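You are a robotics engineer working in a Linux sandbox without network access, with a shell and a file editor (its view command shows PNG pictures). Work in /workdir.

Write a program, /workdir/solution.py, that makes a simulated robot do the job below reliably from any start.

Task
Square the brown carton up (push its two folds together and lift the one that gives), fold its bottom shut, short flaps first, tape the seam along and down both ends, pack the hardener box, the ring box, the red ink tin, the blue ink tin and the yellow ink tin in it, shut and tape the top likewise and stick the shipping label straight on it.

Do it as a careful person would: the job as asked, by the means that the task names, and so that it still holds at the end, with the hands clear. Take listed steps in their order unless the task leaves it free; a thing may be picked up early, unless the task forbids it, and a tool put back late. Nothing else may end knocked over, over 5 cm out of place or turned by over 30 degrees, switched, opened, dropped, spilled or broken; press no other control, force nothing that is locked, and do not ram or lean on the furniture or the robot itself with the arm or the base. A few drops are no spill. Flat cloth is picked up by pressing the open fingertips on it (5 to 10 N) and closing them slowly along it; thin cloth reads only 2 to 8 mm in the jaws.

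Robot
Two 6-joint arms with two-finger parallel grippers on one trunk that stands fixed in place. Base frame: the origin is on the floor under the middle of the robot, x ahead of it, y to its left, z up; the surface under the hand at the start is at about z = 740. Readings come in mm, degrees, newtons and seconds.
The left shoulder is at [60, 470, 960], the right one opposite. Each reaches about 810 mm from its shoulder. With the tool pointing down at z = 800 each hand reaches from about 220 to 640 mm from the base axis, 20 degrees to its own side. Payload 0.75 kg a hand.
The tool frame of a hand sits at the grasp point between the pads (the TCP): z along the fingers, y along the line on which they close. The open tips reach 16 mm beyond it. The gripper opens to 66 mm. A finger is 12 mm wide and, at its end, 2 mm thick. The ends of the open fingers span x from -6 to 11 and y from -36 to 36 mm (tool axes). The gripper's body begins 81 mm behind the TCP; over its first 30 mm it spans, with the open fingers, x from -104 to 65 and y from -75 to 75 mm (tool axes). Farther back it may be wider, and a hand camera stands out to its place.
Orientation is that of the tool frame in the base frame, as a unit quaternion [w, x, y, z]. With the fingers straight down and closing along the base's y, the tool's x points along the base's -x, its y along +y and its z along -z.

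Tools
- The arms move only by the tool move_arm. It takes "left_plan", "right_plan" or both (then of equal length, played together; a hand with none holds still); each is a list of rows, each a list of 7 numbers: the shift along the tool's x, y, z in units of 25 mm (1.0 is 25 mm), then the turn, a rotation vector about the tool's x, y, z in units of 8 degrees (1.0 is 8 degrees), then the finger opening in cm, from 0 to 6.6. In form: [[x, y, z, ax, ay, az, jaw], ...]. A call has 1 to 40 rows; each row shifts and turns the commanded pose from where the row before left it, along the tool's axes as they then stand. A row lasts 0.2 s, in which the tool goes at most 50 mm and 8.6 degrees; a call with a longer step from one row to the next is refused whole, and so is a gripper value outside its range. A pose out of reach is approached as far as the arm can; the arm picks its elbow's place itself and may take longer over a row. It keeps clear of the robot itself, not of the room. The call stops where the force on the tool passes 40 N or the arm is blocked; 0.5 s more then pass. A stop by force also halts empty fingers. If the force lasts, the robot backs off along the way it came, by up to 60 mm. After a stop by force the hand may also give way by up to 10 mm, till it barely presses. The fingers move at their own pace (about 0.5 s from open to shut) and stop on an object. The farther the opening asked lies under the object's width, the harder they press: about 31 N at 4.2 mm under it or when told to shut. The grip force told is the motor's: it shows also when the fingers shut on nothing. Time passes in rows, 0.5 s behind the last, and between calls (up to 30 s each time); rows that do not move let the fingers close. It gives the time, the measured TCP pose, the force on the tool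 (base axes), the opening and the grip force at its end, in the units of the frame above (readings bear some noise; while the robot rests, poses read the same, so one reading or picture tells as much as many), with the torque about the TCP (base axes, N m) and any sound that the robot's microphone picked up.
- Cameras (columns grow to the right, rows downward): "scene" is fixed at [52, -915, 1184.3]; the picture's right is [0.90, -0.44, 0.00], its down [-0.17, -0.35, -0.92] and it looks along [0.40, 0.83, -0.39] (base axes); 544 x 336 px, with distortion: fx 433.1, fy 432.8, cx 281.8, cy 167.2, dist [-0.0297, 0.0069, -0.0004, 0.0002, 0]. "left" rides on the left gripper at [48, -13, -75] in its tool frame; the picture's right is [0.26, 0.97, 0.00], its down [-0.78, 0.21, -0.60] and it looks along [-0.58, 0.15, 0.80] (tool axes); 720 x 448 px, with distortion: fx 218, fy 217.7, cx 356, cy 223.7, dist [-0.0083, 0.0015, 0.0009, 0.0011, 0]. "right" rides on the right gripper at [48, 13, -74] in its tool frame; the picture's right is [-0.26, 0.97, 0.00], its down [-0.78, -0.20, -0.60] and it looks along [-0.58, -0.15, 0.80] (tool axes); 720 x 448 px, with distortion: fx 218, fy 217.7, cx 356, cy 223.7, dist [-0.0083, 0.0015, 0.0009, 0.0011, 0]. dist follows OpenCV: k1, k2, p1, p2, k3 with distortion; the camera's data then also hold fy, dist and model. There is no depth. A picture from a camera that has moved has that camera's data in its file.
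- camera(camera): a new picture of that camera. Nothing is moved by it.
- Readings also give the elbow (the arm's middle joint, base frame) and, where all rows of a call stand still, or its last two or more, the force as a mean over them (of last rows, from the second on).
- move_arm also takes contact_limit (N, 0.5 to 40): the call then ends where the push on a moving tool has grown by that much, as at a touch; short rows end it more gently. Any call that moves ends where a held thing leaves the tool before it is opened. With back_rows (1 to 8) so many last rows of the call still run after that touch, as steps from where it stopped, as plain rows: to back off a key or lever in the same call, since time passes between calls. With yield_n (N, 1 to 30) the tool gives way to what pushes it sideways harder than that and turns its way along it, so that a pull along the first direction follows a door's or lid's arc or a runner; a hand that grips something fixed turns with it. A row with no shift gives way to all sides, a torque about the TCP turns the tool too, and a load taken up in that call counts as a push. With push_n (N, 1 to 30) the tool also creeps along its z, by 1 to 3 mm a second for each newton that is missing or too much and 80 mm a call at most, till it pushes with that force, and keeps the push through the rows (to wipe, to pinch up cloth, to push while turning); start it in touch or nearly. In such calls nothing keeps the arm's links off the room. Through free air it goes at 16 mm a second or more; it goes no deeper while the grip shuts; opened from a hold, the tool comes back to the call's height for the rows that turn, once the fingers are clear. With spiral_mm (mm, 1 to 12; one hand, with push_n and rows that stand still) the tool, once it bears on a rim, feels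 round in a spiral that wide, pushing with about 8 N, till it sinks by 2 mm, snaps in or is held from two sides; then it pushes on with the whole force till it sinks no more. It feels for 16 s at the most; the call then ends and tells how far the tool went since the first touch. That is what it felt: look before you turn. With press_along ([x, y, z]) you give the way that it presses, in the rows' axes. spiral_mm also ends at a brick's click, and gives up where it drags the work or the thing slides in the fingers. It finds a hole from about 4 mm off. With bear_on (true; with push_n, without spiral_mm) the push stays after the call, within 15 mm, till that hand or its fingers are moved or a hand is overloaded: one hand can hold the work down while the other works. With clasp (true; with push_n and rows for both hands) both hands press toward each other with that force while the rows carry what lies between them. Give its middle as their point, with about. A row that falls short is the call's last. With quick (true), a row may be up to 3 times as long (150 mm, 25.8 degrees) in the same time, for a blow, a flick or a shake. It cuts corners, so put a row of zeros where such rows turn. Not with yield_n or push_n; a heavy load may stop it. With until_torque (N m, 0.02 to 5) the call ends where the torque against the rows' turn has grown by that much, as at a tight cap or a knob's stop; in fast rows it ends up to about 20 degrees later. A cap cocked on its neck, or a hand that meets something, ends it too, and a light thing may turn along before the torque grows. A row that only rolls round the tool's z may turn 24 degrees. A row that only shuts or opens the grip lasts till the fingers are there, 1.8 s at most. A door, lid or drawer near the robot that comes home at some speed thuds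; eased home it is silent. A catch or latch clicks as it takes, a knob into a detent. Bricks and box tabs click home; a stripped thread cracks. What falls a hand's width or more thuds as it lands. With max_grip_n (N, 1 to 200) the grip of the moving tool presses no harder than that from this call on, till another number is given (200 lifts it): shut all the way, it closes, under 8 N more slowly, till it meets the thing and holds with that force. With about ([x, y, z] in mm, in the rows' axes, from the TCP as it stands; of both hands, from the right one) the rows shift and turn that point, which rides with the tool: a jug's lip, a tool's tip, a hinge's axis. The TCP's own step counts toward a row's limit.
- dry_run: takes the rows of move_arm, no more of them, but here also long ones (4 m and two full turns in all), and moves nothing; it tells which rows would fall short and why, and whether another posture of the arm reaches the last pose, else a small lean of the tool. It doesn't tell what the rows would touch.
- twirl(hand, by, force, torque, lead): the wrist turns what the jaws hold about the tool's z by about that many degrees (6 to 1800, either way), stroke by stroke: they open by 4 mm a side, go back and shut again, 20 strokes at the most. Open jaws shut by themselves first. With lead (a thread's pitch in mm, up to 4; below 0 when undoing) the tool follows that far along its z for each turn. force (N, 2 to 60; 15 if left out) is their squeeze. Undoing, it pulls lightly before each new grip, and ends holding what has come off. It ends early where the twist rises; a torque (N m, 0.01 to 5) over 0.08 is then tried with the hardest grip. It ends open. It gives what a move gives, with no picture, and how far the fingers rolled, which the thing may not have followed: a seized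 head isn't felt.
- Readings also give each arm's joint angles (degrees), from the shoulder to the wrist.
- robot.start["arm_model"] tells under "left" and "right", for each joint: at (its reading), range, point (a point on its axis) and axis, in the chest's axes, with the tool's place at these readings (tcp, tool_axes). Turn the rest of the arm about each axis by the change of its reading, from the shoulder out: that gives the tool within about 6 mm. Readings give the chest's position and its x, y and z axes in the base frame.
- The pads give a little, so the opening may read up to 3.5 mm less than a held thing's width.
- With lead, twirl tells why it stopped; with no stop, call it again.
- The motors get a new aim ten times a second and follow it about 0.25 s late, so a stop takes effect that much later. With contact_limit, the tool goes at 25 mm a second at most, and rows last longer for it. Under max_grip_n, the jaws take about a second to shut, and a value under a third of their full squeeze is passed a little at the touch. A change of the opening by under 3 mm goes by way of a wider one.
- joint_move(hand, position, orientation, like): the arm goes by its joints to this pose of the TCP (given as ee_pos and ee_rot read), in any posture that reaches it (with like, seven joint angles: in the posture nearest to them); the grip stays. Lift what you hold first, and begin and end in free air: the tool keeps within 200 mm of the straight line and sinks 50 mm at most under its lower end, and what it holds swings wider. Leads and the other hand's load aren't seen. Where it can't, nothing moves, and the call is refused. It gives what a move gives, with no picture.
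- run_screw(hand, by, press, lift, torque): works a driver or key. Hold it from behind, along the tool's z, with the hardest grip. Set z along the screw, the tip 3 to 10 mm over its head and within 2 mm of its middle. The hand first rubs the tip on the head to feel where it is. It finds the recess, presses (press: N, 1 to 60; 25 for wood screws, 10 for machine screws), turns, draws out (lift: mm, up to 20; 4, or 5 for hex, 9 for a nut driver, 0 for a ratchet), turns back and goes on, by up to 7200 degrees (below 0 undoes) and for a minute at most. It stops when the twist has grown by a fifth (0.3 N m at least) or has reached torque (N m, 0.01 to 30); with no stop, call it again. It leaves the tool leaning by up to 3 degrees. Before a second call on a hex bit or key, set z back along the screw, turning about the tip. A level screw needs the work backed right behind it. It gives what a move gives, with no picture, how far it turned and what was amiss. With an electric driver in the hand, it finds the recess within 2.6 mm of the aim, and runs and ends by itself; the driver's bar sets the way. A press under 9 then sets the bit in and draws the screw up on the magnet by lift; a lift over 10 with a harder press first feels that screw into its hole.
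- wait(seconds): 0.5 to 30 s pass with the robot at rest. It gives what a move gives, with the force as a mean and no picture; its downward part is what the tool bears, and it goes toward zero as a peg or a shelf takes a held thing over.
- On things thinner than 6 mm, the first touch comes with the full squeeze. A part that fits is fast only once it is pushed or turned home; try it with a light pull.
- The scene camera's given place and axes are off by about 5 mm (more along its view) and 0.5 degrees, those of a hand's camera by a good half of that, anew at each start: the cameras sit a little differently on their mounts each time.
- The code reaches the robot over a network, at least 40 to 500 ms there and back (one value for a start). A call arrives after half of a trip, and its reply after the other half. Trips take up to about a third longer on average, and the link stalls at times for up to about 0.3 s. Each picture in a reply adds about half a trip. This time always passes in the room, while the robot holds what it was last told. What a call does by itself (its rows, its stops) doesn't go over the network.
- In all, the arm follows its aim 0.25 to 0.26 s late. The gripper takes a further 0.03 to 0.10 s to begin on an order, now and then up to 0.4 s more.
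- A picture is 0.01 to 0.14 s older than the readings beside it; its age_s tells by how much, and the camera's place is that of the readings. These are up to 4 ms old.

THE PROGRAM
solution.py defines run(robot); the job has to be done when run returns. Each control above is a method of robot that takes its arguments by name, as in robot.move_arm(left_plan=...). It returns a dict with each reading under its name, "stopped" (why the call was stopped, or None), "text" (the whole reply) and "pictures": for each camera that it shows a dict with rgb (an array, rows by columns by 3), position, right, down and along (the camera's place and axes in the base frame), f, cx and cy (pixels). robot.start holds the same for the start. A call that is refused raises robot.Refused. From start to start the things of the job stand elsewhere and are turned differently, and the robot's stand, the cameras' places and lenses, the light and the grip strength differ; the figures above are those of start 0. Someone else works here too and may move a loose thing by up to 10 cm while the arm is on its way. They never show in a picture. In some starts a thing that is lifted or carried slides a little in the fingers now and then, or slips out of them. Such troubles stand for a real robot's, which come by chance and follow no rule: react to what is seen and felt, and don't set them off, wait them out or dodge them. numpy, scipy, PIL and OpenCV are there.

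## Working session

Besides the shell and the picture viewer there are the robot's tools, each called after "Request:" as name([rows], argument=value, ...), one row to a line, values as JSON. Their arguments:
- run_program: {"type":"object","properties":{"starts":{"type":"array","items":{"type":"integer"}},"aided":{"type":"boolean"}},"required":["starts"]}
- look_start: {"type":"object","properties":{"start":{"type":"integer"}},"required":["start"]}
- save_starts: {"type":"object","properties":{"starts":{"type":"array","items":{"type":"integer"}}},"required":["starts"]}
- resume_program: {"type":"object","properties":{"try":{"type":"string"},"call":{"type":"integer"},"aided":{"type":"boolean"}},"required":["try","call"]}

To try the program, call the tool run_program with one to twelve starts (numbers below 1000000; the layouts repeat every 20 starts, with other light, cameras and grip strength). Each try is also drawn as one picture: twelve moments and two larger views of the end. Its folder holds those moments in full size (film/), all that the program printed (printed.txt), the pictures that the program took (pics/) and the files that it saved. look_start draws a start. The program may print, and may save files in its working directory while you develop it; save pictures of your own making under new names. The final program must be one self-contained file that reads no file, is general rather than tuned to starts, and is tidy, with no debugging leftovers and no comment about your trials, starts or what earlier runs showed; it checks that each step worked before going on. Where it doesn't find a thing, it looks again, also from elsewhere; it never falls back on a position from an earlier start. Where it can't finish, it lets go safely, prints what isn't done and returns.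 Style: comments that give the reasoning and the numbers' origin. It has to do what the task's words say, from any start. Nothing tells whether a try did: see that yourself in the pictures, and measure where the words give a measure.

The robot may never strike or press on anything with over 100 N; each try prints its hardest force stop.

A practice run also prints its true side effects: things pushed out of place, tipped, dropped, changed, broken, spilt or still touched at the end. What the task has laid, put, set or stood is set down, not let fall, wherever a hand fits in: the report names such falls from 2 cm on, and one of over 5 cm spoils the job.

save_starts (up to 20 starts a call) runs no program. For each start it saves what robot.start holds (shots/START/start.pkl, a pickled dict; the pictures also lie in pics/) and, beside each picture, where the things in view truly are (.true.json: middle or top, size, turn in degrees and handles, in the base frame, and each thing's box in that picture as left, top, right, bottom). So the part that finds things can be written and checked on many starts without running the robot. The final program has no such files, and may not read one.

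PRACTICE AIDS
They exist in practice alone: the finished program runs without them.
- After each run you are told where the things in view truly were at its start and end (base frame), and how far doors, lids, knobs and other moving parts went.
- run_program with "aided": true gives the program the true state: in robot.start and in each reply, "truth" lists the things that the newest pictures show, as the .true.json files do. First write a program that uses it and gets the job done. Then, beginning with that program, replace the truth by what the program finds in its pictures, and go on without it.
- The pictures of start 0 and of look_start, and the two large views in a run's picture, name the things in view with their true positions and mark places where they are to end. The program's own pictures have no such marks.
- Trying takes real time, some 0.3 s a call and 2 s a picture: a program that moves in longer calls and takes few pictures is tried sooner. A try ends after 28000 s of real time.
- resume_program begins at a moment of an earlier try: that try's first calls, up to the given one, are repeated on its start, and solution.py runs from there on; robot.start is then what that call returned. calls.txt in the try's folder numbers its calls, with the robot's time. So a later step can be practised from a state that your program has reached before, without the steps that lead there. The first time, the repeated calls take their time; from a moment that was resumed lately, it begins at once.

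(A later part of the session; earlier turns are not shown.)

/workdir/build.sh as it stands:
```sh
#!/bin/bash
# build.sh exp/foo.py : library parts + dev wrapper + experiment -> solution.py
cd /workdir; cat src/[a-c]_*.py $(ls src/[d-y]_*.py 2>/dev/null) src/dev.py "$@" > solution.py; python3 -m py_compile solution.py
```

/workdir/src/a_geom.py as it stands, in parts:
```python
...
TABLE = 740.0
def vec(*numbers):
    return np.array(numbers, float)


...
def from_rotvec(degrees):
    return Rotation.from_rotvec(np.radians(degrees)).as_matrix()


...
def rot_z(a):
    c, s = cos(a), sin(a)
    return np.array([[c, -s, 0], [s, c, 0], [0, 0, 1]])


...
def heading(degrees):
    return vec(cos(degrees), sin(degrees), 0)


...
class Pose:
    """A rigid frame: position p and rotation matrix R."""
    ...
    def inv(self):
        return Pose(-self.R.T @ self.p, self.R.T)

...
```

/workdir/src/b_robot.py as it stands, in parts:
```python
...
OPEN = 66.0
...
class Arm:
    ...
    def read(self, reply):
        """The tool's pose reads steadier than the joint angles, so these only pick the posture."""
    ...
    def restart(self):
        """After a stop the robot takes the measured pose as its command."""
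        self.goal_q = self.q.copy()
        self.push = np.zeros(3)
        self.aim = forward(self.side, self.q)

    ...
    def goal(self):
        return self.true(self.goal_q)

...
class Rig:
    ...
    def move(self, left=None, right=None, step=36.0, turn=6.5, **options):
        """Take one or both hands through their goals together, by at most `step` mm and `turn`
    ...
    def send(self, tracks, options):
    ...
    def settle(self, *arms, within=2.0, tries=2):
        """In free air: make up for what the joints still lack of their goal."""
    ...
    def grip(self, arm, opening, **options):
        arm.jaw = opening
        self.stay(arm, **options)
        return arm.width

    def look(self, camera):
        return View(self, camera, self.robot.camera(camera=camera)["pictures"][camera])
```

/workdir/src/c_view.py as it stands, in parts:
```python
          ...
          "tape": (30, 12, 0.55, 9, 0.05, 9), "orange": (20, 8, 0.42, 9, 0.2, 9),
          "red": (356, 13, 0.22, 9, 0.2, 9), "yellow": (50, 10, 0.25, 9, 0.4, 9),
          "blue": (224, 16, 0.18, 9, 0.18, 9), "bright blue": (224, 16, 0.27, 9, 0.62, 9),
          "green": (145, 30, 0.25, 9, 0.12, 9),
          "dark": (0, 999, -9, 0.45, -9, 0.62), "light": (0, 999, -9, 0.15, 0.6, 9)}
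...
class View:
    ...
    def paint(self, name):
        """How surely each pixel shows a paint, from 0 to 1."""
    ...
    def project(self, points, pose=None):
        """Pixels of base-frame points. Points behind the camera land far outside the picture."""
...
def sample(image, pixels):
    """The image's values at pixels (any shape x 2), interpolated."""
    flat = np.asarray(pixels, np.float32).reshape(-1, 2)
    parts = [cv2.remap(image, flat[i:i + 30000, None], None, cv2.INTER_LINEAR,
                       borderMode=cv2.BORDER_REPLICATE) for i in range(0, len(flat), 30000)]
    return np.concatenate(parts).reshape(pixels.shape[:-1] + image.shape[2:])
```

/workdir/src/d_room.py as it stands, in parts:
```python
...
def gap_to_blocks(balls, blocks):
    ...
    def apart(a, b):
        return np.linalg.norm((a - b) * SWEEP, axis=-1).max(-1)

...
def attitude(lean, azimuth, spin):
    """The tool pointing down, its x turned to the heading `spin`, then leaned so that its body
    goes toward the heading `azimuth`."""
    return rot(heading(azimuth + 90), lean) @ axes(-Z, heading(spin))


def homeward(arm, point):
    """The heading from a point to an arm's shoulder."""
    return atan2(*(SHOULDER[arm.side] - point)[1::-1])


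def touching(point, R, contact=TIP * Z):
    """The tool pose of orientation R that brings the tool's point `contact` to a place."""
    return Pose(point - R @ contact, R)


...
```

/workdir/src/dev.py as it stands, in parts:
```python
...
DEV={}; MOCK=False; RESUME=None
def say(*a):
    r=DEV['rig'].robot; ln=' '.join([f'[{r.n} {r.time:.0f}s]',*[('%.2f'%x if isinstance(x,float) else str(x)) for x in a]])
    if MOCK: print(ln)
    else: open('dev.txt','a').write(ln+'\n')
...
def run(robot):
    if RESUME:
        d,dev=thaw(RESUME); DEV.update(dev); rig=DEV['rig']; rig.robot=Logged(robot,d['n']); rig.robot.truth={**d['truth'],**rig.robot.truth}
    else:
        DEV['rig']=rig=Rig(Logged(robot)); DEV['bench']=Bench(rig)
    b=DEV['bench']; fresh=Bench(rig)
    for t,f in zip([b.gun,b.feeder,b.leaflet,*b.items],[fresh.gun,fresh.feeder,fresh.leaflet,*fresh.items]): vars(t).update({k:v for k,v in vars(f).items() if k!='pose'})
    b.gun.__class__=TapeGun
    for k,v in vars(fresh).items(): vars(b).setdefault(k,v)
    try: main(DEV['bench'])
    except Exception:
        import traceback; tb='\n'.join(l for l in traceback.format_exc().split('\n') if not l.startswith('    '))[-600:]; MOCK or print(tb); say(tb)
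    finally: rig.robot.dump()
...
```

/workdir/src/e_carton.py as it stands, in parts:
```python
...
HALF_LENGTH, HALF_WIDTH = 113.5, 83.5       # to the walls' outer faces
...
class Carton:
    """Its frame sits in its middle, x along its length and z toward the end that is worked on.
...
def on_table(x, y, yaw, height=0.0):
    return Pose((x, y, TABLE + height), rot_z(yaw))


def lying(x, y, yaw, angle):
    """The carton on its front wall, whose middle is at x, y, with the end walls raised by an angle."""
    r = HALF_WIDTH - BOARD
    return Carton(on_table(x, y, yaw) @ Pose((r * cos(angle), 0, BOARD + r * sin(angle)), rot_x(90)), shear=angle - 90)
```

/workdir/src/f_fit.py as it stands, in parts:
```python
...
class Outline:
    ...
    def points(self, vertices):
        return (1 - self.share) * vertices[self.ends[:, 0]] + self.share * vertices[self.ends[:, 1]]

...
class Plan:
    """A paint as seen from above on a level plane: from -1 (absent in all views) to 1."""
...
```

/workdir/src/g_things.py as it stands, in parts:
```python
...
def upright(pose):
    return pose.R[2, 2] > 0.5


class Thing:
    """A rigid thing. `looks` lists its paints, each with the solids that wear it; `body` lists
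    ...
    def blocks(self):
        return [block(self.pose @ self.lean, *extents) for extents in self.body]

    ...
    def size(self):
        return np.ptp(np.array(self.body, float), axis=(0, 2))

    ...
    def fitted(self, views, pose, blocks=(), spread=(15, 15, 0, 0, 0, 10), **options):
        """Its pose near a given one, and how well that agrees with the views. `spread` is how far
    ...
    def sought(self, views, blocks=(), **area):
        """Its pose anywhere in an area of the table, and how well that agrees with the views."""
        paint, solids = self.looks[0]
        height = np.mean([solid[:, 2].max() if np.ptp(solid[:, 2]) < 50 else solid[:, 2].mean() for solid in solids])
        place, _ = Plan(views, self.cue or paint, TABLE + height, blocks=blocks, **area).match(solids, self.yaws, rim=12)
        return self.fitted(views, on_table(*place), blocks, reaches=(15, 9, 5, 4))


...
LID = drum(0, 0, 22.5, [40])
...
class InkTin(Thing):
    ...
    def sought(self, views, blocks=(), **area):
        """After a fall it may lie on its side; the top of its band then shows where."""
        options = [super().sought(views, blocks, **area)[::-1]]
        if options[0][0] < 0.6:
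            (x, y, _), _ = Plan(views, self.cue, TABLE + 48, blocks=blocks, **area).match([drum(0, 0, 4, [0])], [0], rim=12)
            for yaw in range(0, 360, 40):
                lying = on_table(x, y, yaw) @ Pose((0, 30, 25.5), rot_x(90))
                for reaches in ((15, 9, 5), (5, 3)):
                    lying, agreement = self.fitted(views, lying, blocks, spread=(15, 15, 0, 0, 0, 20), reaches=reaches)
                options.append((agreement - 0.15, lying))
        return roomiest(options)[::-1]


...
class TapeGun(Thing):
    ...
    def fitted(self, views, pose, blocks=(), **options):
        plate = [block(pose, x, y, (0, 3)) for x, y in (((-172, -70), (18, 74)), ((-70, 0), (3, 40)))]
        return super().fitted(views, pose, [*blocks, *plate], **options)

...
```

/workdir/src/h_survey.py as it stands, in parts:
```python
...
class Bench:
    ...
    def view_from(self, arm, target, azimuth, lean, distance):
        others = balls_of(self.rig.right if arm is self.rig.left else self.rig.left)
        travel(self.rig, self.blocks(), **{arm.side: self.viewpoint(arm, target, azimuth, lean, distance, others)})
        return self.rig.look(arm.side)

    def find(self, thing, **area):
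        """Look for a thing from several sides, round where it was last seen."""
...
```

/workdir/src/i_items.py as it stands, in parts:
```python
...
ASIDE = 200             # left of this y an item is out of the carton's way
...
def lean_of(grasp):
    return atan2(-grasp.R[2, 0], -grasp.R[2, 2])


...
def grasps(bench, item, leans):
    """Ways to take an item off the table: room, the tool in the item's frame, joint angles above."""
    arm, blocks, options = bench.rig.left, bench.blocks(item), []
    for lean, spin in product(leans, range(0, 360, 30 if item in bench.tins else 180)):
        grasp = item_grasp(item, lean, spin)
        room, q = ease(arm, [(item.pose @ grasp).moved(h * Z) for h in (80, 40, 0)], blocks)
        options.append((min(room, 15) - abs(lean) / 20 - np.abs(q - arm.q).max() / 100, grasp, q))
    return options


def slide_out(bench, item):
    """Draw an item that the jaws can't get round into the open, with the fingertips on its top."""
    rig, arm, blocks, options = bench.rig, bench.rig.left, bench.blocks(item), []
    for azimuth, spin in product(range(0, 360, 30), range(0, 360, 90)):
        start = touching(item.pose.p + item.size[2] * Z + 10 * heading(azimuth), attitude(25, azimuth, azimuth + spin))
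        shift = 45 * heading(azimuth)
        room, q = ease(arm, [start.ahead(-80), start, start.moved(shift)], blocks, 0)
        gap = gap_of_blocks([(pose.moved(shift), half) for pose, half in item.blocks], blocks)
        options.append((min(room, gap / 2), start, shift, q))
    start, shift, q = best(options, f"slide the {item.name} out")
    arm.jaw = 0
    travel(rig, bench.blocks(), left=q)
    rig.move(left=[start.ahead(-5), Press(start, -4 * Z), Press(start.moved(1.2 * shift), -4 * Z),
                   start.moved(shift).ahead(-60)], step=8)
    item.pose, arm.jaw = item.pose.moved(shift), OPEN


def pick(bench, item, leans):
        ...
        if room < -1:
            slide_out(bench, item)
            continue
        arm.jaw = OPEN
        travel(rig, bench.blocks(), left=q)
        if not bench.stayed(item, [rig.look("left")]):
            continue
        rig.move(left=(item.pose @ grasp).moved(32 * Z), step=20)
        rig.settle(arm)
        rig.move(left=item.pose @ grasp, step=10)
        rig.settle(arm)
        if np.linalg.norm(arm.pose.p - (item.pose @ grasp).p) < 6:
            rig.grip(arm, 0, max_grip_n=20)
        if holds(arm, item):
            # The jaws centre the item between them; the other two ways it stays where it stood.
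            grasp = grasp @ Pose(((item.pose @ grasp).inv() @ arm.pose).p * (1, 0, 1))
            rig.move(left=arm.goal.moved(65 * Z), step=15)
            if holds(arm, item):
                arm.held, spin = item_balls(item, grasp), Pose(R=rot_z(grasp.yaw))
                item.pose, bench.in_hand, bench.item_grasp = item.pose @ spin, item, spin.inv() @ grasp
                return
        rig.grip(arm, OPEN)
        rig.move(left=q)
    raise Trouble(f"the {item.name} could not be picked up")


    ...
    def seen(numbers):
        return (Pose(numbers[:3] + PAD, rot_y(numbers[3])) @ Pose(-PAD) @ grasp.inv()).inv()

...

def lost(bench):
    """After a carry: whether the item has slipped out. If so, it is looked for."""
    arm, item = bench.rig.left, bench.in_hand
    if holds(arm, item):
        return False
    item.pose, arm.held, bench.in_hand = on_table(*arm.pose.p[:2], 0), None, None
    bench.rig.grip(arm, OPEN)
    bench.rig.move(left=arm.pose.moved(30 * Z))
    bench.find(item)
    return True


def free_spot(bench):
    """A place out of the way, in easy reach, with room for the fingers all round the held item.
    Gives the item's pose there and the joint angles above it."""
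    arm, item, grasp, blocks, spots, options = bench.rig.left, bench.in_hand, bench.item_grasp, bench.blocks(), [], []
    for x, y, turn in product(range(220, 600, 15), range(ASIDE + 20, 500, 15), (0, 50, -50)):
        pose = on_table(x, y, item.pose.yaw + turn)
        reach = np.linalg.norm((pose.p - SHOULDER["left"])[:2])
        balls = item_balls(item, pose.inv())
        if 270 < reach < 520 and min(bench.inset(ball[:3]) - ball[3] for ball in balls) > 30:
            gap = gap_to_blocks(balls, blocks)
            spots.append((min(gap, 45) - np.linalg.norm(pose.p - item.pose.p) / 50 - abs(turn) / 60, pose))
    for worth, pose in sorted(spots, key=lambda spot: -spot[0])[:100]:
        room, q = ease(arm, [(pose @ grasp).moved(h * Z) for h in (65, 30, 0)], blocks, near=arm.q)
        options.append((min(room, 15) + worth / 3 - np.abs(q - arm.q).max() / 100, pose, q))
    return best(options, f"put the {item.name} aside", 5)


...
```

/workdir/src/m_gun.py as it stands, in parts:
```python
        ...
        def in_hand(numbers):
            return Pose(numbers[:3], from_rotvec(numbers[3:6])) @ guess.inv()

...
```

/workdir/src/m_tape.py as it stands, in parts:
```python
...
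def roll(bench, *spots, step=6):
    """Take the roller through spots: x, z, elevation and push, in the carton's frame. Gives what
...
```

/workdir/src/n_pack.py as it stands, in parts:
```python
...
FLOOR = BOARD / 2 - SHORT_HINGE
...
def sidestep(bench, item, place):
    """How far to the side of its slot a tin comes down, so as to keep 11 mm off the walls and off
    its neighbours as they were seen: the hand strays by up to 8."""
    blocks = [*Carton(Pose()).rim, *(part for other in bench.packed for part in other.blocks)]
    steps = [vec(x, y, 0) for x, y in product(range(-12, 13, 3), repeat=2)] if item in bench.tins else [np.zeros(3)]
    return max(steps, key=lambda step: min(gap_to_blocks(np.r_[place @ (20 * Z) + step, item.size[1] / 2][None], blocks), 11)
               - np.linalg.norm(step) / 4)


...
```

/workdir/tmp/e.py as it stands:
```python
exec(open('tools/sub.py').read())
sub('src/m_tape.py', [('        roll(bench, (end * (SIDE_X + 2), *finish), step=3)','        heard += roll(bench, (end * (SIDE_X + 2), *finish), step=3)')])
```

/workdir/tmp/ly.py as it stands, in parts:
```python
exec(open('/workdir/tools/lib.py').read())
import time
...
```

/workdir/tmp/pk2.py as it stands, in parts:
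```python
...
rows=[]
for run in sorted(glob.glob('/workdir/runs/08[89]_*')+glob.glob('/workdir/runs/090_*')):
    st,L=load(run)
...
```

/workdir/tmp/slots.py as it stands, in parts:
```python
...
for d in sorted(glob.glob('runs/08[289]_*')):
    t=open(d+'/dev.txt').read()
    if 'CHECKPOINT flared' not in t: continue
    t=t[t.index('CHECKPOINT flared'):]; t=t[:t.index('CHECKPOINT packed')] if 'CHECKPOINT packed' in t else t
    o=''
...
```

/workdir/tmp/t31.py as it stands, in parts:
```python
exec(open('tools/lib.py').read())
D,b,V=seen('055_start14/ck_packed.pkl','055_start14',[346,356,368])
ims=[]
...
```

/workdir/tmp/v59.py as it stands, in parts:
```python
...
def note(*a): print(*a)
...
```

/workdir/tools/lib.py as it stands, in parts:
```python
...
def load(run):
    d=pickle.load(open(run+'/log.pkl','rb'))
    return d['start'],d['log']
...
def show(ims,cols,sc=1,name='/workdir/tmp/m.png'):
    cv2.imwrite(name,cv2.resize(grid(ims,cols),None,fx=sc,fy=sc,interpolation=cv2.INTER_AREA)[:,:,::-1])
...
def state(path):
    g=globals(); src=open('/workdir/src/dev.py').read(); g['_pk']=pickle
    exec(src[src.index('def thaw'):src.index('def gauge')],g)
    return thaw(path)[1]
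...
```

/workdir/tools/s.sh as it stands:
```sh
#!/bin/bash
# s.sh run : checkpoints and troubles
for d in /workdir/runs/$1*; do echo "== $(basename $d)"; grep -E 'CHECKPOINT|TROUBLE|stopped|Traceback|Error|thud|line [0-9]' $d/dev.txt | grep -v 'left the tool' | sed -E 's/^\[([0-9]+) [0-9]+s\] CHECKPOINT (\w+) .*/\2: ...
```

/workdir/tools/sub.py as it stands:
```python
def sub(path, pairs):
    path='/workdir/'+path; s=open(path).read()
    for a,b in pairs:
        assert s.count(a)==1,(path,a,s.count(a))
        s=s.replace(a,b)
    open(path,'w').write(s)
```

View /workdir/tmp/m.png

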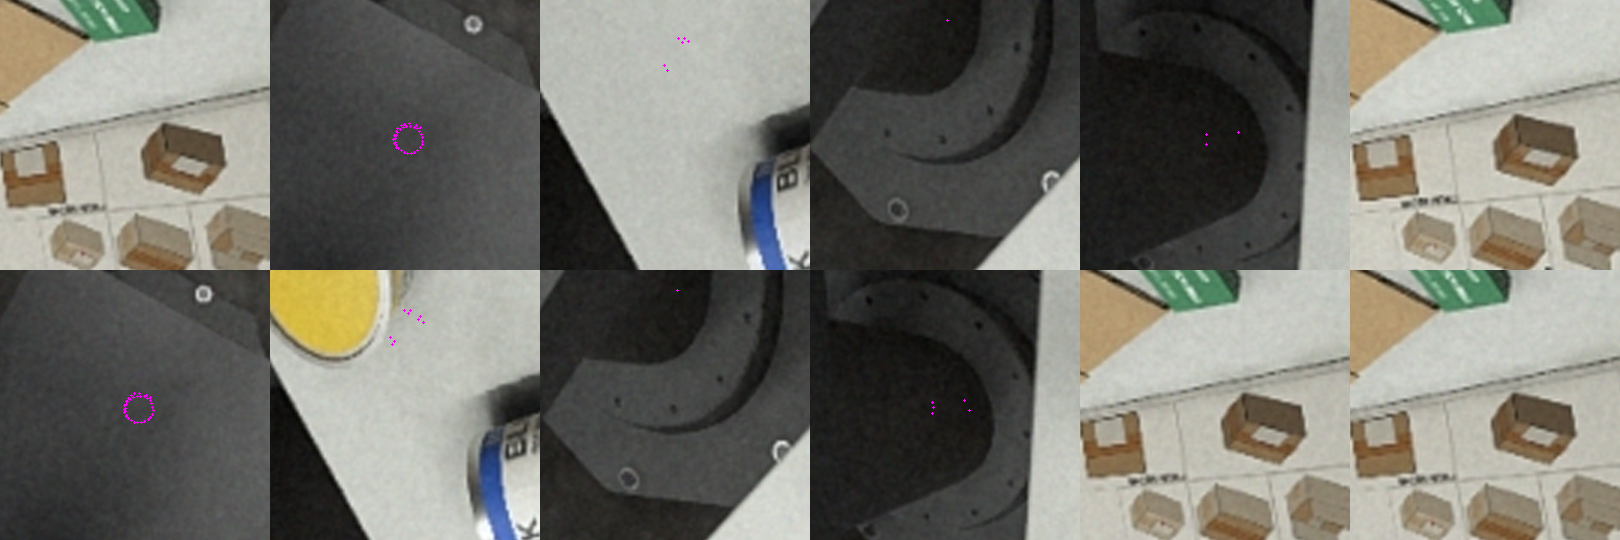

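```bash
cd /workdir; python3 - <<'E'
exec(open('tools/sub.py').read())
sub('src/g_things.py',[
('''                options.append((agreement - 0.15, lying))
''','''                # The band looks the same from both ends; the lid tells them apart.
                lid = [sample(view.paint(self.looks[0][0]), view.project(lying @ (LID * (0.6, 0.6, 1)))).mean() - 0.5
                       for view in views if (lying.inv() @ view.pose.p)[2] > 70]
                options.append((agreement - 0.15 + np.mean(lid or 0) / 2, lying))
''')])
sub('src/i_items.py',[
('''    for lean, spin in product(leans, range(0, 360, 30 if item in bench.tins else 180)):''',
'''    if not upright(item.pose):
        leans = (40, 48, -40, -48)      # halfway between lying and standing
    for lean, spin in product(leans, range(0, 360, 30 if item in bench.tins else 180)):'''),
('''        rig.settle(arm)
        rig.move(left=item.pose @ grasp, step=10)
        rig.settle(arm)
        if np.linalg.norm(arm.pose.p - (item.pose @ grasp).p) < 6:
            rig.grip(arm, 0, max_grip_n=20)
''','''        rig.settle(arm)
        pose, agreement = item.fitted([rig.look("left")], item.pose, bench.blocks(item), reaches=(15, 9, 5, 3))
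        note("close look", (agreement, pose.p - item.pose.p))
        if agreement > 0.25 and np.linalg.norm(pose.p - item.pose.p) < 8:
            rig.move(left=item.pose @ grasp, step=10)
            # A hand that stays high stands on the item; pushing on from there would tip it over.
            if arm.pose.p[2] < arm.goal.p[2] + 8:
                rig.settle(arm)
        if np.linalg.norm(arm.pose.p - (item.pose @ grasp).p) < 6:
            rig.grip(arm, 0, max_grip_n=20)
'''),
('''    for x, y, turn in product(range(220, 600, 15), range(ASIDE + 20, 500, 15), (0, 50, -50)):
        pose = on_table(x, y, item.pose.yaw + turn)
''','''    for x, y, turn in product(range(220, 600, 15), range(ASIDE + 20, 500, 15), (0, 50, -50)):
        pose = on_table(x, y, item.pose.yaw + turn)
        if abs(lean_of(grasp)) > 39:        # a tin that lay: the hand now leans toward its shoulder
            pose = on_table(x, y, homeward(arm, pose.p) + 180 * (lean_of(grasp) < 0) + turn)
''')])
E
sed -n 110,182p src/a_geom.py | grep -n -A8 "def attitude"; grep -n -A4 "def homeward" src/*.py; sed -n 95,225p src/d_room.py
```

```text
src/d_room.py:204:def homeward(arm, point):
src/d_room.py-205-    """The heading from a point to an arm's shoulder."""
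src/d_room.py-206-    return atan2(*(SHOULDER[arm.side] - point)[1::-1])
src/d_room.py-207-
src/d_room.py-208-
                   gap_to_blocks(balls[FINGER_BALLS:], [TABLE_BLOCK, *touched]))
        if others is not None:
            room = min(room, gap_between(balls, others) - 10)
    return room, track[0]


# About how far the hand's farthest part goes (mm) for each degree of each joint.
SWEEP = vec(10, 10, 8, 3.5, 3.8, 2)


def in_range(q):
    return np.clip(q, JOINT_MIN + 14, JOINT_MAX - 6)


def route(start, end, gap, wanted=25.0):
    """Joint angles (one row for each arm) to pass on the way from start to end so that gap(q)
    stays over `wanted`; near the two ends it may be as small as it is there. Two trees of free
    moves grow till they meet, and the way through them is then pulled tight, joint by joint."""
    ends = [(q, gap(q) - 2) for q in (start, end)]
    if gap(end) < 0:
        raise Trouble("an arm has no room where it should go")

    def apart(a, b):
        return np.linalg.norm((a - b) * SWEEP, axis=-1).max(-1)

    def clear(q):
        return gap(q) >= min(wanted, *(there + 0.1 * apart(q, at) for at, there in ends))

    def reach(a, b):
        last = a
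        for q in np.linspace(a, b, int(apart(a, b) / 15) + 2)[1:]:
            if not clear(q):
                return last, False
            last = q
        return b, True

    def tightened(way):
        for part, k, joint in product((0.5, 1, 0.5, 0.3), range(1, len(way) - 1), np.ndindex(start.shape)):
            before, trial, after = way[k - 1], way[k].copy(), way[k + 1]
            slack = (before + after - 2 * trial)[joint] / 2
            trial[joint] += part * slack
            if abs(part * slack) > 3 and clear(trial) and reach(trial, before)[1] and reach(trial, after)[1]:
                way[k] = trial
        return way

    if reach(start, end)[1]:
        return [end]
    chance = np.random.default_rng(0)
    trees = [[start]], [[end]]
    for k in range(1500):
        spread = min(10 + k / 3, 90)
        aim = chance.uniform(in_range(np.minimum(start, end) - spread), in_range(np.maximum(start, end) + spread))
        for tree in (trees[k % 2], trees[1 - k % 2]):
            branch = tree[np.argmin(apart(np.array([branch[-1] for branch in tree]), aim))]
            aim, met = reach(branch[-1], aim)
            tree.append(branch + [aim])
        if met:
            rest, way = trees[0][-1][1:] + trees[1][-1][-2::-1], [start]
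            while rest:
                skip = next((i for i in range(len(rest) - 1, 0, -1) if reach(way[-1], rest[i])[1]), 0)
                way.append(rest[skip])
                rest = rest[skip + 1:]
            return tightened(way)[1:]
    raise Trouble("an arm finds no free way")


def balls_of(arm, q=None):
    q = arm.q if q is None else q
    return arm_balls(arm.side, q + arm.offsets, max(arm.jaw, arm.width), arm.held)


def travel(rig, blocks, **ends):
    """Take one or both arms through free air to poses or to joint angles."""
    arms = [rig.arms[side] for side in ends]
    end = np.array([arm.joints_for(e) if isinstance(e, Pose) else e for arm, e in zip(arms, ends.values())])
    resting = [balls_of(arm) for arm in rig.arms.values() if arm not in arms]
    blocks = [TABLE_BLOCK, *rig.left.fixtures, *blocks]

    def gap(joints):
        moving = [balls_of(arm, q) for arm, q in zip(arms, joints)]
        return min(gap_to_blocks(np.vstack(moving), blocks), gap_between(*moving, *resting) - 10)

    def follow(way):
        pace = dict(step=22, turn=4.5) if any(arm.load for arm in arms) else {}
        stopped = rig.move(**pace, **{side: [joints[k] for joints in way] for k, side in enumerate(ends)})
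        if stopped:
            raise Trouble(f"an arm was stopped on its way ({stopped})")

    now, way = np.array([arm.goal_q for arm in arms]), []
    for then in route(now, end, gap):
        # Rows cannot take a wrist through straight, so that bit is gone by the joints.
        bend = then[:, 4] - now[:, 4] + 1e-9
        straight, done = -now[:, 4] / bend, np.zeros((len(arms), 1))
        for k in np.argsort(straight):
            if 0 < straight[k] < 1:
                done = np.maximum(done, straight[k] - 7 / abs(bend[k]))
                follow([*way, now + done * (then - now)])
                done[k], way = min(straight[k] + 7 / abs(bend[k]), 1), []
                rig.by_joints(arms[k], (now + done * (then - now))[k])
        now, way = then, [*way, then]
    follow(way)


def attitude(lean, azimuth, spin):
    """The tool pointing down, its x turned to the heading `spin`, then leaned so that its body
    goes toward the heading `azimuth`."""
    return rot(heading(azimuth + 90), lean) @ axes(-Z, heading(spin))


def homeward(arm, point):
    """The heading from a point to an arm's shoulder."""
    return atan2(*(SHOULDER[arm.side] - point)[1::-1])


def touching(point, R, contact=TIP * Z):
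    """The tool pose of orientation R that brings the tool's point `contact` to a place."""
    return Pose(point - R @ contact, R)


def roomiest(options):
    """Of options that each begin with their room."""
    return max(options, key=lambda option: option[0], default=(-np.inf,))


def best(options, what, least=0.0):
    """What follows the room in the roomiest option."""
    choice = roomiest(options)
    note(what, choice)
    if choice[0] < least:
        raise Trouble(f"there is no room to {what}")
    return choice[1:]
```

```bash
cd /workdir; python3 - <<'E'
exec(open('tools/sub.py').read())
sub('src/i_items.py',[
('''        pose = on_table(x, y, item.pose.yaw + turn)
        if abs(lean_of(grasp)) > 39:        # a tin that lay: the hand now leans toward its shoulder
            pose = on_table(x, y, homeward(arm, pose.p) + 180 * (lean_of(grasp) < 0) + turn)
''','''        # A tin that lay on its side is stood up with the hand leaning toward its shoulder.
        yaw = item.pose.yaw if upright(item.pose) else homeward(arm, vec(x, y, 0)) + 180 * (lean_of(grasp) < 0)
        pose = on_table(x, y, yaw + turn)
'''),
('''        start = touching(item.pose.p + item.size[2] * Z + 10 * heading(azimuth), attitude(25, azimuth, azimuth + spin))
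''','''        start = touching(top + 10 * heading(azimuth), attitude(25, azimuth, azimuth + spin))
'''),
('''    for azimuth, spin in product(range(0, 360, 30), range(0, 360, 90)):
''','''    top = item.blocks[0][0].p + item.size[2] / 2 * Z
    for azimuth, spin in product(range(0, 360, 30), range(0, 360, 90)):
'''),
('''def lost(bench):''','''def fell_in(bench, item):
    """Whether 3 cm2 of a dropped item's colour show inside the open carton. It then stays there."""
    arm, carton = bench.rig.left, bench.carton
    if isinstance(carton, Thing) or np.linalg.norm(item.pose.p - carton.pose.p) > 300:
        return False
    x, y, _ = middle = carton.pose.p
    above = bench.view_from(arm, middle, homeward(arm, middle), 8, 350)
    plan = Plan([above], item.looks[0][0], TABLE + item.size[2], (x - 140, x + 140), (y - 140, y + 140), carton.rim)
    spots = carton.pose.inv() @ plan.points[plan.image > 0.6]
    spots = spots[(np.abs(spots[:, :2]) < (HALF_LENGTH, HALF_WIDTH)).all(1)]
    note("fell in", (len(spots),))
    if len(spots) * Plan.CELL ** 2 < 300:
        return False
    item.pose = Pose((*np.median(spots[:, :2], axis=0), FLOOR), rot_z(90))
    bench.packed.append(item)
    return True


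def lost(bench):'''),
('''    bench.find(item)
    return True
''','''    if not fell_in(bench, item):
        bench.find(item)
    return True
''')])
open('src/dev.py','a').write('''def forward_to(run,n):
    """after thawing an earlier checkpoint of a run that is resumed at call n"""
    rig=DEV['rig']
    for e in _pk.load(open(f'/workdir/runs/{run}/log.pkl','rb'))['log']:
        if rig.robot.n<e['n']<=n and e['call']!='camera':
            for s,a in rig.arms.items():
                for row in e['kw'].get(s+'_plan',[]): a.aim=a.aim@Pose(vec(*row[:3])*25,from_rotvec(vec(*row[3:6])*8)); a.jaw=row[6]*10
                if e['kw'].get('hand')==s: a.aim=Pose(e['kw']['position'],Rotation.from_quat(np.roll(e['kw']['orientation'],-1)).as_matrix())
                a.read(e['reply']); a.goal_q=a.q.copy()
                if e['reply']['stopped']: a.restart()
    rig.robot.n=n
''')
E
grep -n "HALF_WIDTH" src/e_carton.py | head -3; sed -n 20,77p src/e_carton.py
cat > tmp/fi.py <<'E'
exec(open('/workdir/tools/lib.py').read())
# paint seen inside the carton after each item, in earlier runs
for run in sorted(glob.glob('/workdir/runs/089_*')+glob.glob('/workdir/runs/090_*')):
    r=run.split('/')[-1]
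    if not os.path.exists(run+'/ck_packed.pkl'): continue
    T=open(run+'/dev.txt').read(); a=T.index('CHECKPOINT flared'); z=T.index('CHECKPOINT packed')
    ns={int(n)-1 for n in re.findall(r'\[(\d+) \d+s\] seen',T[a:z])}
    D,b,V=seen(r+'/ck_packed.pkl',r,ns); c=b.carton; x,y,_=c.pose.p; out=[]
    for v in V:
        if v.camera!='left': continue
        row=[]
        for item in b.items:
            plan=Plan([v],item.looks[0][0],TABLE+item.size[2],(x-140,x+140),(y-140,y+140),c.rim)
            s=c.pose.inv()@plan.points[plan.image>0.6]; row.append(int((np.abs(s[:,:2])<(110,80)).all(1).sum()))
        out.append(row)
    print(r[-2:],out[0],out[1],out[-2],out[-1])
E
python3 tmp/fi.py
```

```text
8:HALF_LENGTH, HALF_WIDTH = 113.5, 83.5       # to the walls' outer faces
34:            inner_face = Pose((HALF_WIDTH - BOARD) * heading(180 * k + 90 + self.shear), rot_z(180 * k + 90))
43:        half, high = (HALF_WIDTH - 2, SHORT_HINGE) if k in ENDS else (HALF_LENGTH - 2, LONG_HINGE)

    name = "carton"

    def __init__(self, pose, upper=(0, 0, 0, 0), lower=(0, 0, 0, 0), shear=0.0):
        self.pose, self.upper, self.lower, self.shear = pose, np.array(upper, float), lower, shear

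    def but(self, **changes):
        return Carton(**{**vars(self), **changes})

    def wall(self, k):
        """A frame in the middle of a wall, x pointing outward."""
        if k in ENDS:
            inner_face = Pose((HALF_LENGTH - BOARD) * heading(180 * k), rot_z(180 * k + self.shear))
        else:
            inner_face = Pose((HALF_WIDTH - BOARD) * heading(180 * k + 90 + self.shear), rot_z(180 * k + 90))
        return self.pose @ inner_face @ Pose(BOARD / 2 * X)

    def flap(self, k, angle, upper=True):
        """A frame in the middle of a flap's crease: x out of its outer face, z toward its edge."""
        hinge = SHORT_HINGE if k in ENDS else LONG_HINGE
        return self.wall(k) @ Pose(R=rot_x(0 if upper else 180)) @ Pose(hinge * Z, rot_y(-angle))

    def wall_block(self, k):
        half, high = (HALF_WIDTH - 2, SHORT_HINGE) if k in ENDS else (HALF_LENGTH - 2, LONG_HINGE)
        return block(self.wall(k), (-BOARD / 2, BOARD / 2), (-half, half), (-high, high))

    def flap_block(self, k, upper=True):
        half = 76.5 if k in ENDS else 106.5
        frame = self.flap(k, (self.upper if upper else self.lower)[k], upper)
        return block(frame, (-BOARD / 2, BOARD / 2), (-half, half), (0, FLAP))

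    @property
    def blocks(self):
        return [part for k in range(4) for part in (self.wall_block(k), self.flap_block(k), self.flap_block(k, False))]

    @property
    def rim(self):
        return [part for k in range(4) for part in (self.wall_block(k), self.flap_block(k))]

    @property
    def place(self):
        return vec(*self.pose.p[:2], self.pose.yaw)

    def at(self, x, y, yaw, tilt=np.eye(3), above=0.0):
        """The same carton at another place, with its lowest point on or above the table."""
        turned = self.but(pose=Pose((x, y, 0), rot_z(yaw) @ tilt))
        lowest = min(pose.p[2] - np.abs(pose.R[2]) @ half for pose, half in turned.blocks)
        return turned.but(pose=turned.pose.moved((TABLE + above - lowest) * Z))


def on_table(x, y, yaw, height=0.0):
    return Pose((x, y, TABLE + height), rot_z(yaw))


def lying(x, y, yaw, angle):
    """The carton on its front wall, whose middle is at x, y, with the end walls raised by an angle."""
    r = HALF_WIDTH - BOARD
    return Carton(on_table(x, y, yaw) @ Pose((r * cos(angle), 0, BOARD + r * sin(angle)), rot_x(90)), shear=angle - 90)
55 [0, 0, 0, 0, 0] [4, 0, 0, 0, 0] [0, 153, 143, 92, 0] [0, 17, 15, 1, 438]
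56 [0, 0, 0, 0, 0] [330, 0, 0, 0, 0] [327, 177, 174, 160, 7] [334, 0, 6, 138, 441]
58 [0, 0, 0, 0, 0] [296, 0, 0, 0, 0] [242, 152, 140, 12, 2] [162, 20, 8, 0, 387]
60 [0, 0, 0, 0, 0] [79, 0, 0, 0, 0] [34, 149, 145, 20, 1] [18, 12, 4, 0, 462]
61 [0, 0, 0, 0, 0] [243, 0, 0, 0, 1] [255, 154, 147, 103, 0] [193, 18, 25, 15, 394]
62 [0, 0, 0, 0, 0] [305, 0, 0, 0, 0] [295, 148, 145, 82, 0] [216, 30, 22, 2, 375]
71 [0, 0, 0, 0, 1] [204, 0, 0, 0, 0] [184, 147, 140, 82, 7] [94, 30, 24, 0, 380]
73 [0, 0, 0, 0, 9] [114, 0, 0, 0, 4] [59, 152, 153, 135, 18] [53, 11, 13, 42, 429]
74 [0, 0, 0, 0, 0] [299, 0, 0, 0, 0] [254, 153, 143, 93, 1] [204, 15, 7, 6, 404]
64 [0, 0, 0, 0, 0] [127, 0, 0, 0, 0] [91, 152, 144, 82, 0] [17, 2, 2, 1, 450]
65 [0, 0, 0, 0, 0] [242, 0, 0, 0, 0] [224, 133, 131, 133, 2] [152, 0, 0, 112, 397]
66 [0, 0, 0, 0, 0] [294, 0, 0, 0, 0] [285, 155, 149, 74, 13] [198, 24, 16, 6, 397]
67 [0, 0, 0, 0, 0] [306, 0, 0, 0, 0] [99, 140, 136, 141, 0] [26, 4, 1, 96, 429]
68 [0, 0, 0, 0, 0] [168, 0, 0, 0, 0] [109, 123, 115, 91, 0] [100, 0, 0, 0, 370]
69 [0, 0, 0, 0, 0] [276, 0, 0, 0, 0] [210, 144, 137, 14, 5] [186, 16, 12, 60, 394]
70 [0, 0, 0, 0, 2] [0, 0, 0, 0, 4] [212, 142, 139, 111, 1] [155, 53, 25, 22, 563]
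75 [0, 0, 0, 0, 0] [215, 0, 0, 0, 0] [212, 152, 147, 86, 3] [150, 21, 13, 52, 385]
76 [0, 0, 0, 0, 0] [0, 0, 0, 0, 0] [0, 143, 133, 161, 0] [0, 17, 15, 79, 609]
77 [0, 0, 0, 0, 0] [1, 0, 0, 0, 0] [0, 140, 142, 139, 0] [0, 6, 0, 102, 308]
79 [0, 0, 0, 0, 0] [283, 0, 0, 0, 0] [259, 150, 143, 39, 7] [201, 14, 10, 1, 400]
```

```bash
cd /workdir; cat > tmp/fi2.py <<'E'
exec(open('/workdir/tools/lib.py').read())
ims=[]
for r in ('090_start76','090_start77','089_start55','090_start69'):
    T=open('runs/'+r+'/dev.txt').read(); a=T.index('CHECKPOINT flared'); z=T.index('CHECKPOINT packed')
    ns=[int(n)-1 for n in re.findall(r'\[(\d+) \d+s\] seen',T[a:z])]
    D,b,V=seen(r+'/ck_packed.pkl',r,{ns[-2]}); c=b.carton; v=V[0]
    u=np.int32(v.project(c.pose.p)); ims.append(cv2.resize(v.rgb[max(u[1]-90,0):u[1]+90,u[0]-90:u[0]+90],None,fx=2,fy=2))
    for it in (b.ring_box,b.tins[2]):
        px=v.project(c.pose@it.pose@np.array([(x,y,it.size[2]) for x in range(-15,16,5) for y in range(-15,16,5)]))
        print(r,it.name,np.median(sample(cv2.cvtColor(np.float32(v.rgb/v.rig.white['left']),cv2.COLOR_RGB2HSV),px),axis=0).round(2).tolist())
show(ims,4)
E
python3 tmp/fi2.py
```

```text
090_start76 ring box [145.22000122070312, 0.20999999344348907, 0.550000011920929]
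090_start76 yellow ink tin [44.02000045776367, 0.5699999928474426, 0.9599999785423279]
090_start77 ring box [140.02999877929688, 0.23999999463558197, 0.6000000238418579]
090_start77 yellow ink tin [45.59000015258789, 0.4099999964237213, 0.9399999976158142]
089_start55 ring box [146.5399932861328, 0.23999999463558197, 0.6100000143051147]
089_start55 yellow ink tin [42.04999923706055, 0.4000000059604645, 1.0399999618530273]
090_start69 ring box [144.3000030517578, 0.3199999928474426, 0.7200000286102295]
090_start69 yellow ink tin [55.880001068115234, 0.2800000011920929, 1.149999976158142]
```

View /workdir/tmp/m.png

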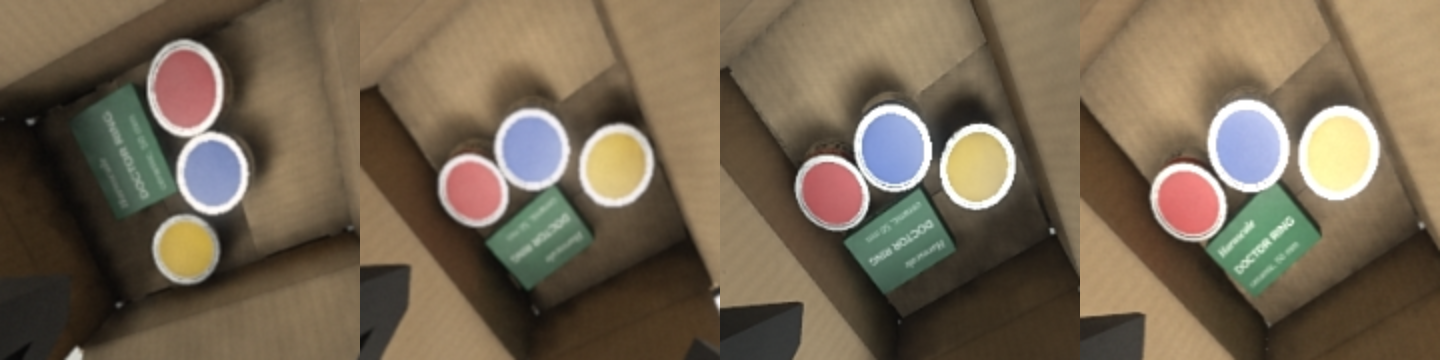

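```bash
cd /workdir; python3 - <<'E'
exec(open('tools/sub.py').read())
sub('src/c_view.py',[('"yellow": (50, 10, 0.25, 9, 0.4, 9)','"yellow": (51, 12, 0.2, 9, 0.4, 9)'),('"green": (145, 30, 0.25, 9, 0.12, 9)','"green": (145, 30, 0.15, 9, 0.12, 9)')])
sub('src/i_items.py',[('plan.image > 0.6]','plan.image > 0.3]')])
E
sed -i 's/plan.image>0.6/plan.image>0.3/' tmp/fi.py; python3 tmp/fi.py | cut -c1-75 &
cat > tmp/sv.py <<'E'
exec(open('/workdir/tools/lib.py').read())
out=[]
for run in sorted(glob.glob('/workdir/runs/08[89]_*')+glob.glob('/workdir/runs/090_*')):
    r=run.split('/')[-1]
    D,b,V=seen(r+'/ck_survey.pkl',r,set(range(27))); row=[]
    for it in (b.ring_box,b.tins[2]):
        p,a=Thing.sought(it,V,y=(-250,560)); row+=[np.linalg.norm(p.p-it.pose.p),a]
    out.append(row)
out=np.array(out); print(out.max(0).round(2).tolist(),out.min(0).round(2).tolist(),out.mean(0).round(2).tolist())
E
python3 tmp/sv.py; wait
```

```text
55 [0, 0, 0, 0, 0] [428, 0, 0, 0, 0] [433, 159, 153, 150, 0] [312, 21, 19, 
56 [0, 0, 0, 0, 0] [459, 0, 0, 7, 0] [463, 188, 181, 172, 25] [463, 1, 8, 1
58 [0, 0, 0, 0, 0] [459, 0, 0, 3, 0] [458, 157, 147, 116, 11] [375, 23, 9, 
60 [0, 0, 0, 0, 2] [406, 0, 0, 0, 0] [411, 158, 149, 124, 10] [297, 15, 5, 
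61 [0, 0, 0, 0, 11] [445, 0, 0, 8, 3] [448, 157, 153, 149, 11] [388, 22, 30
62 [0, 0, 0, 0, 1] [459, 0, 0, 2, 0] [475, 155, 149, 146, 8] [400, 31, 25, 
71 [0, 0, 0, 0, 23] [435, 0, 0, 1, 6] [447, 155, 145, 144, 36] [326, 35, 25
73 [0, 0, 0, 0, 40] [434, 0, 0, 3, 17] [423, 157, 161, 158, 31] [323, 14, 1
74 [0, 0, 0, 0, 1] [458, 0, 0, 2, 0] [469, 155, 146, 149, 16] [392, 15, 8, 
64 [0, 0, 0, 0, 0] [447, 0, 0, 0, 0] [452, 158, 148, 146, 6] [335, 4, 4, 77
65 [0, 0, 0, 0, 9] [416, 0, 0, 1, 4] [421, 139, 144, 149, 15] [412, 0, 0, 1
66 [0, 0, 0, 0, 6] [453, 0, 0, 5, 3] [459, 163, 156, 136, 30] [395, 26, 19,
67 [0, 0, 0, 0, 0] [473, 0, 0, 0, 0] [438, 145, 141, 161, 2] [303, 9, 2, 12
68 [0, 0, 0, 0, 2] [428, 0, 0, 2, 2] [429, 132, 129, 134, 13] [440, 0, 0, 4
69 [0, 0, 0, 0, 1] [442, 0, 0, 6, 0] [437, 151, 148, 139, 15] [354, 18, 15,
70 [0, 0, 0, 0, 18] [0, 0, 0, 0, 42] [416, 148, 148, 162, 9] [221, 59, 27, 
75 [0, 0, 0, 0, 0] [438, 0, 0, 6, 0] [451, 154, 154, 144, 13] [355, 23, 16,
76 [0, 0, 0, 0, 0] [0, 0, 0, 0, 0] [359, 150, 137, 175, 0] [214, 24, 17, 10
77 [0, 0, 0, 0, 0] [402, 0, 0, 0, 0] [410, 146, 148, 155, 2] [285, 8, 0, 12
79 [0, 0, 0, 0, 1] [452, 0, 0, 3, 1] [462, 158, 151, 138, 23] [389, 16, 12,
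[0.52, 1.0, 1.19, 0.95] [0.03, 0.87, 0.01, 0.52] [0.16, 0.96, 0.35, 0.78]
```

```bash
cd /workdir; python3 - <<'E'
exec(open('tools/sub.py').read())
sub('src/i_items.py',[('len(spots) * Plan.CELL ** 2 < 300','len(spots) * Plan.CELL ** 2 < item.size[:2].prod() / 7'),
("Whether 3 cm2 of a dropped item's colour show inside","Whether a good part of a dropped item shows inside")])
sub('src/n_pack.py',[
('''    blocks = [*Carton(Pose()).rim, *(part for other in bench.packed for part in other.blocks)]
    steps = [vec(x, y, 0) for x, y in product(range(-12, 13, 3), repeat=2)] if item in bench.tins else [np.zeros(3)]
    return max(steps, key=lambda step: min(gap_to_blocks(np.r_[place @ (20 * Z) + step, item.size[1] / 2][None], blocks), 11)
               - np.linalg.norm(step) / 4)
''','''    if item not in bench.tins:
        return np.zeros(3)
    blocks = [*Carton(Pose()).rim, *(part for other in bench.packed for part in other.blocks)]

    def gap(step):
        return gap_to_blocks(np.r_[place @ (20 * Z) + step, item.size[1] / 2][None], blocks)

    for pitch in (3, 13):       # the wide search is for a slot that something has fallen into
        steps = [pitch * vec(x, y, 0) for x, y in product(range(-4, 5), repeat=2)]
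        choice = max(steps, key=lambda step: min(gap(step), 11) - np.linalg.norm(step) / 4)
        if gap(choice) > -4:
            break
    return choice
''')])
E
cat > exp/ly1.py <<'E'
RESUME="090_start63/ck_survey.pkl"
def main(bench):
    for t in bench.tins: t.__class__=InkTin
    forward_to('090_start63',35)
    steps(bench,'clear','clear')
E
sed -i 's/    b.gun.__class__=TapeGun/    b.gun.__class__=TapeGun\n    for t in b.tins: t.__class__=InkTin/' src/dev.py; ./build.sh exp/ly1.py
```

```text
(no output)
```

Request:
resume_program(try="090_start63", call=35)

```text
start 63: the program ran to its end; ended at 198 s after 89 calls; force stops 0; side effects: none; picture: runs/091_start63/film.png
truly, at the start (base frame, mm): brown carton middle [387.0, -225.0, 742.0], turned -77.0 degrees; hardener box middle [424.0, 220.0, 756.0], turned 122.0 degrees; brown carton inside top [344.0, -235.0, 823.0], turned -77.0 degrees; ring box middle [447.0, -31.0, 752.0], turned -15.0 degrees; ink tin middle [331.0, -44.0, 760.0], turned -61.0 degrees; ink tin middle [311.0, 72.0, 760.0], turned -17.0 degrees; ink tin middle [397.0, 89.0, 760.0], turned -13.0 degrees; shipping label middle [556.0, 157.0, 815.0], turned -74.0 degrees; brown carton left wall middle [381.0, -196.0, 748.0], turned to 2.0 degrees (shut 90.0, open 0.0); brown carton left bottom flap middle [295.0, -216.0, 748.0], turned to 0.0 degrees (shut 90.0, open 0.0); brown carton front bottom flap middle [299.0, -246.0, 742.0], turned to 0.0 degrees (shut 90.0, open 0.0); brown carton left top flap middle [466.0, -176.0, 748.0], turned to 0.0 degrees (shut 90.0, open 0.0); brown carton front top flap middle [476.0, -204.0, 742.0], turned to 0.0 degrees (shut 90.0, open 0.0); brown carton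 back wall middle [424.0, -381.0, 751.0], turned to 178.0 degrees (shut 90.0, open 0.0); brown carton back bottom flap middle [335.0, -402.0, 751.0], turned to 0.0 degrees (shut 90.0, open 0.0); brown carton back top flap middle [513.0, -360.0, 751.0], turned to 0.0 degrees (shut 90.0, open 0.0)
truly, at the end (base frame, mm): hardener box middle [424.0, 220.0, 756.0], turned 122.0 degrees; brown carton inside top [344.0, -235.0, 823.0], turned -77.0 degrees; ring box middle [568.0, 366.0, 752.0], turned 35.0 degrees; ink tin middle [327.0, 321.0, 760.0], turned -61.0 degrees; ink tin middle [313.0, 219.0, 760.0], turned -28.0 degrees; ink tin middle [489.0, 292.0, 760.0], turned -12.0 degrees; shipping label middle [556.0, 157.0, 815.0], turned -74.0 degrees; label feeder middle [581.0, 164.0, 777.0], turned -74.0 degrees; brown carton right bottom flap middle [346.0, -430.0, 745.0], turned to -0.0 degrees (shut 90.0, open 0.0); brown carton back bottom flap middle [335.0, -402.0, 751.0], turned to 0.0 degrees (shut 90.0, open 0.0); brown carton right wall middle [431.0, -410.0, 745.0], turned to 2.0 degrees (shut 90.0, open 0.0); brown carton back wall middle [424.0, -381.0, 751.0], turned to 178.0 degrees (shut 90.0, open 0.0); red tape gun middle [551.0, -550.0, 769.0], turned 13.0 degrees; brown carton right top flap middle [516.0, -390.0, 745.0], turned to -0.0 degrees (shut 90.0, open 0.0); brown carton back top flap middle [513.0, -360.0, 751.0], turned to 0.0 degrees (shut 90.0, open 0.0); brown carton front bottom flap middle [299.0, -246.0, 742.0], turned to 0.0 degrees (shut 90.0, open 0.0)
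truly, parts that move: brown carton left wall turns from 90 (shut) to 0 (open) degrees: 2 at the start, 2 to 2 on the way, 2 at the end; brown carton left bottom flap turns from 90 (shut) to 0 (open) degrees: 0 at the start, 0 to 0 on the way, 0 at the end; brown carton front bottom flap turns from 90 (shut) to 0 (open) degrees: 0 at the start, 0 to 0 on the way, 0 at the end; brown carton left top flap turns from 90 (shut) to 0 (open) degrees: 0 at the start, 0 to 0 on the way, 0 at the end; brown carton front top flap turns from 90 (shut) to 0 (open) degrees: 0 at the start, 0 to 0 on the way, 0 at the end; brown carton back wall turns from 90 (shut) to 0 (open) degrees: 178 at the start, 178 to 178 on the way, 178 at the end; brown carton back bottom flap turns from 90 (shut) to 0 (open) degrees: 0 at the start, 0 to 0 on the way, 0 at the end; brown carton back top flap turns from 90 (shut) to 0 (open) degrees: 0 at the start, 0 to 0 on the way, 0 at the end
done
```

```bash
cd /workdir; cat runs/091_start63/dev.txt | cut -c1-170 | head -60
```

```text
[35 76s]  . take blue ink tin 14.99
[37 78s]  . blue ink tin 0.00 [0. 0. 0.]
[37 78s]  . look 18.82 [ 54. -26. 129.   2.  48.  -4.]
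[39 83s]  . find 1.04 P[372. 129. 766.]z[-1.0, 0.01, 0.0]y-91
[39 83s]  . take blue ink tin 11.86
[43 88s]  . blue ink tin 0.88 [ 1.3 -0.   0. ]
[46 91s]  . close look 0.63 [ 1.2 -8.3  0. ]
[48 93s]  . take blue ink tin 12.57
[50 94s]  . blue ink tin 0.81 [ 0.2 -5.5  0. ]
[53 96s]  . close look 0.62 [ 0.5 -4.4  0. ]
[56 102s]  . put the blue ink tin aside 28.16 P[310. 220. 740.]z[0.0, 0.0, 1.0]y-95 [ 20.  14. 136.  77.  47.  40.]
[60 108s]  . held 0.85 [2.1 0.8 1.9] 2.58
[68 118s]  . take yellow ink tin 14.23
[70 124s]  . yellow ink tin 0.88 [ 0.1 -1.1  0. ]
[74 128s]  . close look 0.87 [0.5 0.3 0. ]
[77 133s]  . put the yellow ink tin aside 28.24 P[490. 295. 740.]z[0.0, 0.0, 1.0]y120 [ 22.  30.  88.  -0.  61. -38.]
[79 135s]  . held 0.61 [-1.7  0.5  1.7] 0.23
[87 146s]  . take red ink tin 13.88
[89 149s]  . red ink tin 0.79 [-0.6 -0.5  0. ]
[92 152s]  . close look 0.97 [0.2 0.2 0. ]
[95 157s]  . put the red ink tin aside 26.88 P[325. 325. 740.]z[0.0, 0.0, 1.0]y90 [ 19.   3. 134.  22.  40. -87.]
[97 160s]  . held 0.90 [-1.  -0.   0.2] -1.10
[104 169s]  . take ring box 6.27
[106 174s]  . ring box 1.00 [1.1 0.6 0. ]
[109 176s]  . close look 1.00 [ 0.2 -0.2  0. ]
[114 183s]  . put the ring box aside 24.93 P[565. 370. 740.]z[0.0, 0.0, 1.0]y35 [ 21.  32.  95. -39.  42. -97.]
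[116 187s]  . held 1.00 [-0.2  0.3  0.4] -1.16
[124 198s] CHECKPOINT clear wall=104
```

```bash
cd /workdir; python3 - <<'E'
exec(open('tools/sub.py').read())
sub('src/i_items.py',[('''        if agreement > 0.25 and np.linalg.norm(pose.p - item.pose.p) < 8:
''','''        if agreement > 0.25 and np.linalg.norm(pose.p - item.pose.p) < 10:
            item.pose = pose
''')])
E
cat > exp/dr1.py <<'E'
RESUME="090_start64/ck_flared.pkl"
DROPS={'ring box':0.93,'red ink tin':0.55,'blue ink tin':1.0,'hardener box':0.72}
_travel=travel
def travel(rig,blocks,**ends):
    b=DEV['bench']
    if b.in_hand and b.in_hand.name in DROPS and 'left' in ends:
        part=DROPS.pop(b.in_hand.name); send=rig.send; arm=rig.left
        def cut(tracks,options):
            rig.send=send
            send({a:t[:max(1,round(part*len(t)))] for a,t in tracks.items()},options)
            say('DROP',b.in_hand.name,arm.pose.p,b.carton.pose.inv()@arm.pose.p)
            rig.grip(arm,OPEN); rig.grip(arm,0); return 'dropped'
        rig.send=cut
        try: return _travel(rig,blocks,**ends)
        finally: del rig.send
    return _travel(rig,blocks,**ends)
def main(bench):
    steps(bench,'packed','long2')
E
./build.sh exp/dr1.py; tools/s.sh 090_start64 | cut -c1-400
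```

```text
== 090_start64
survey:25 clear:90 square:123 stood:148 short:167 long:197 taped:282 upright:300 flared:324 packed:442 short2:460 long2:487 taped2:566 label:603 pressed:618 tidy:618 
04:51:19
```

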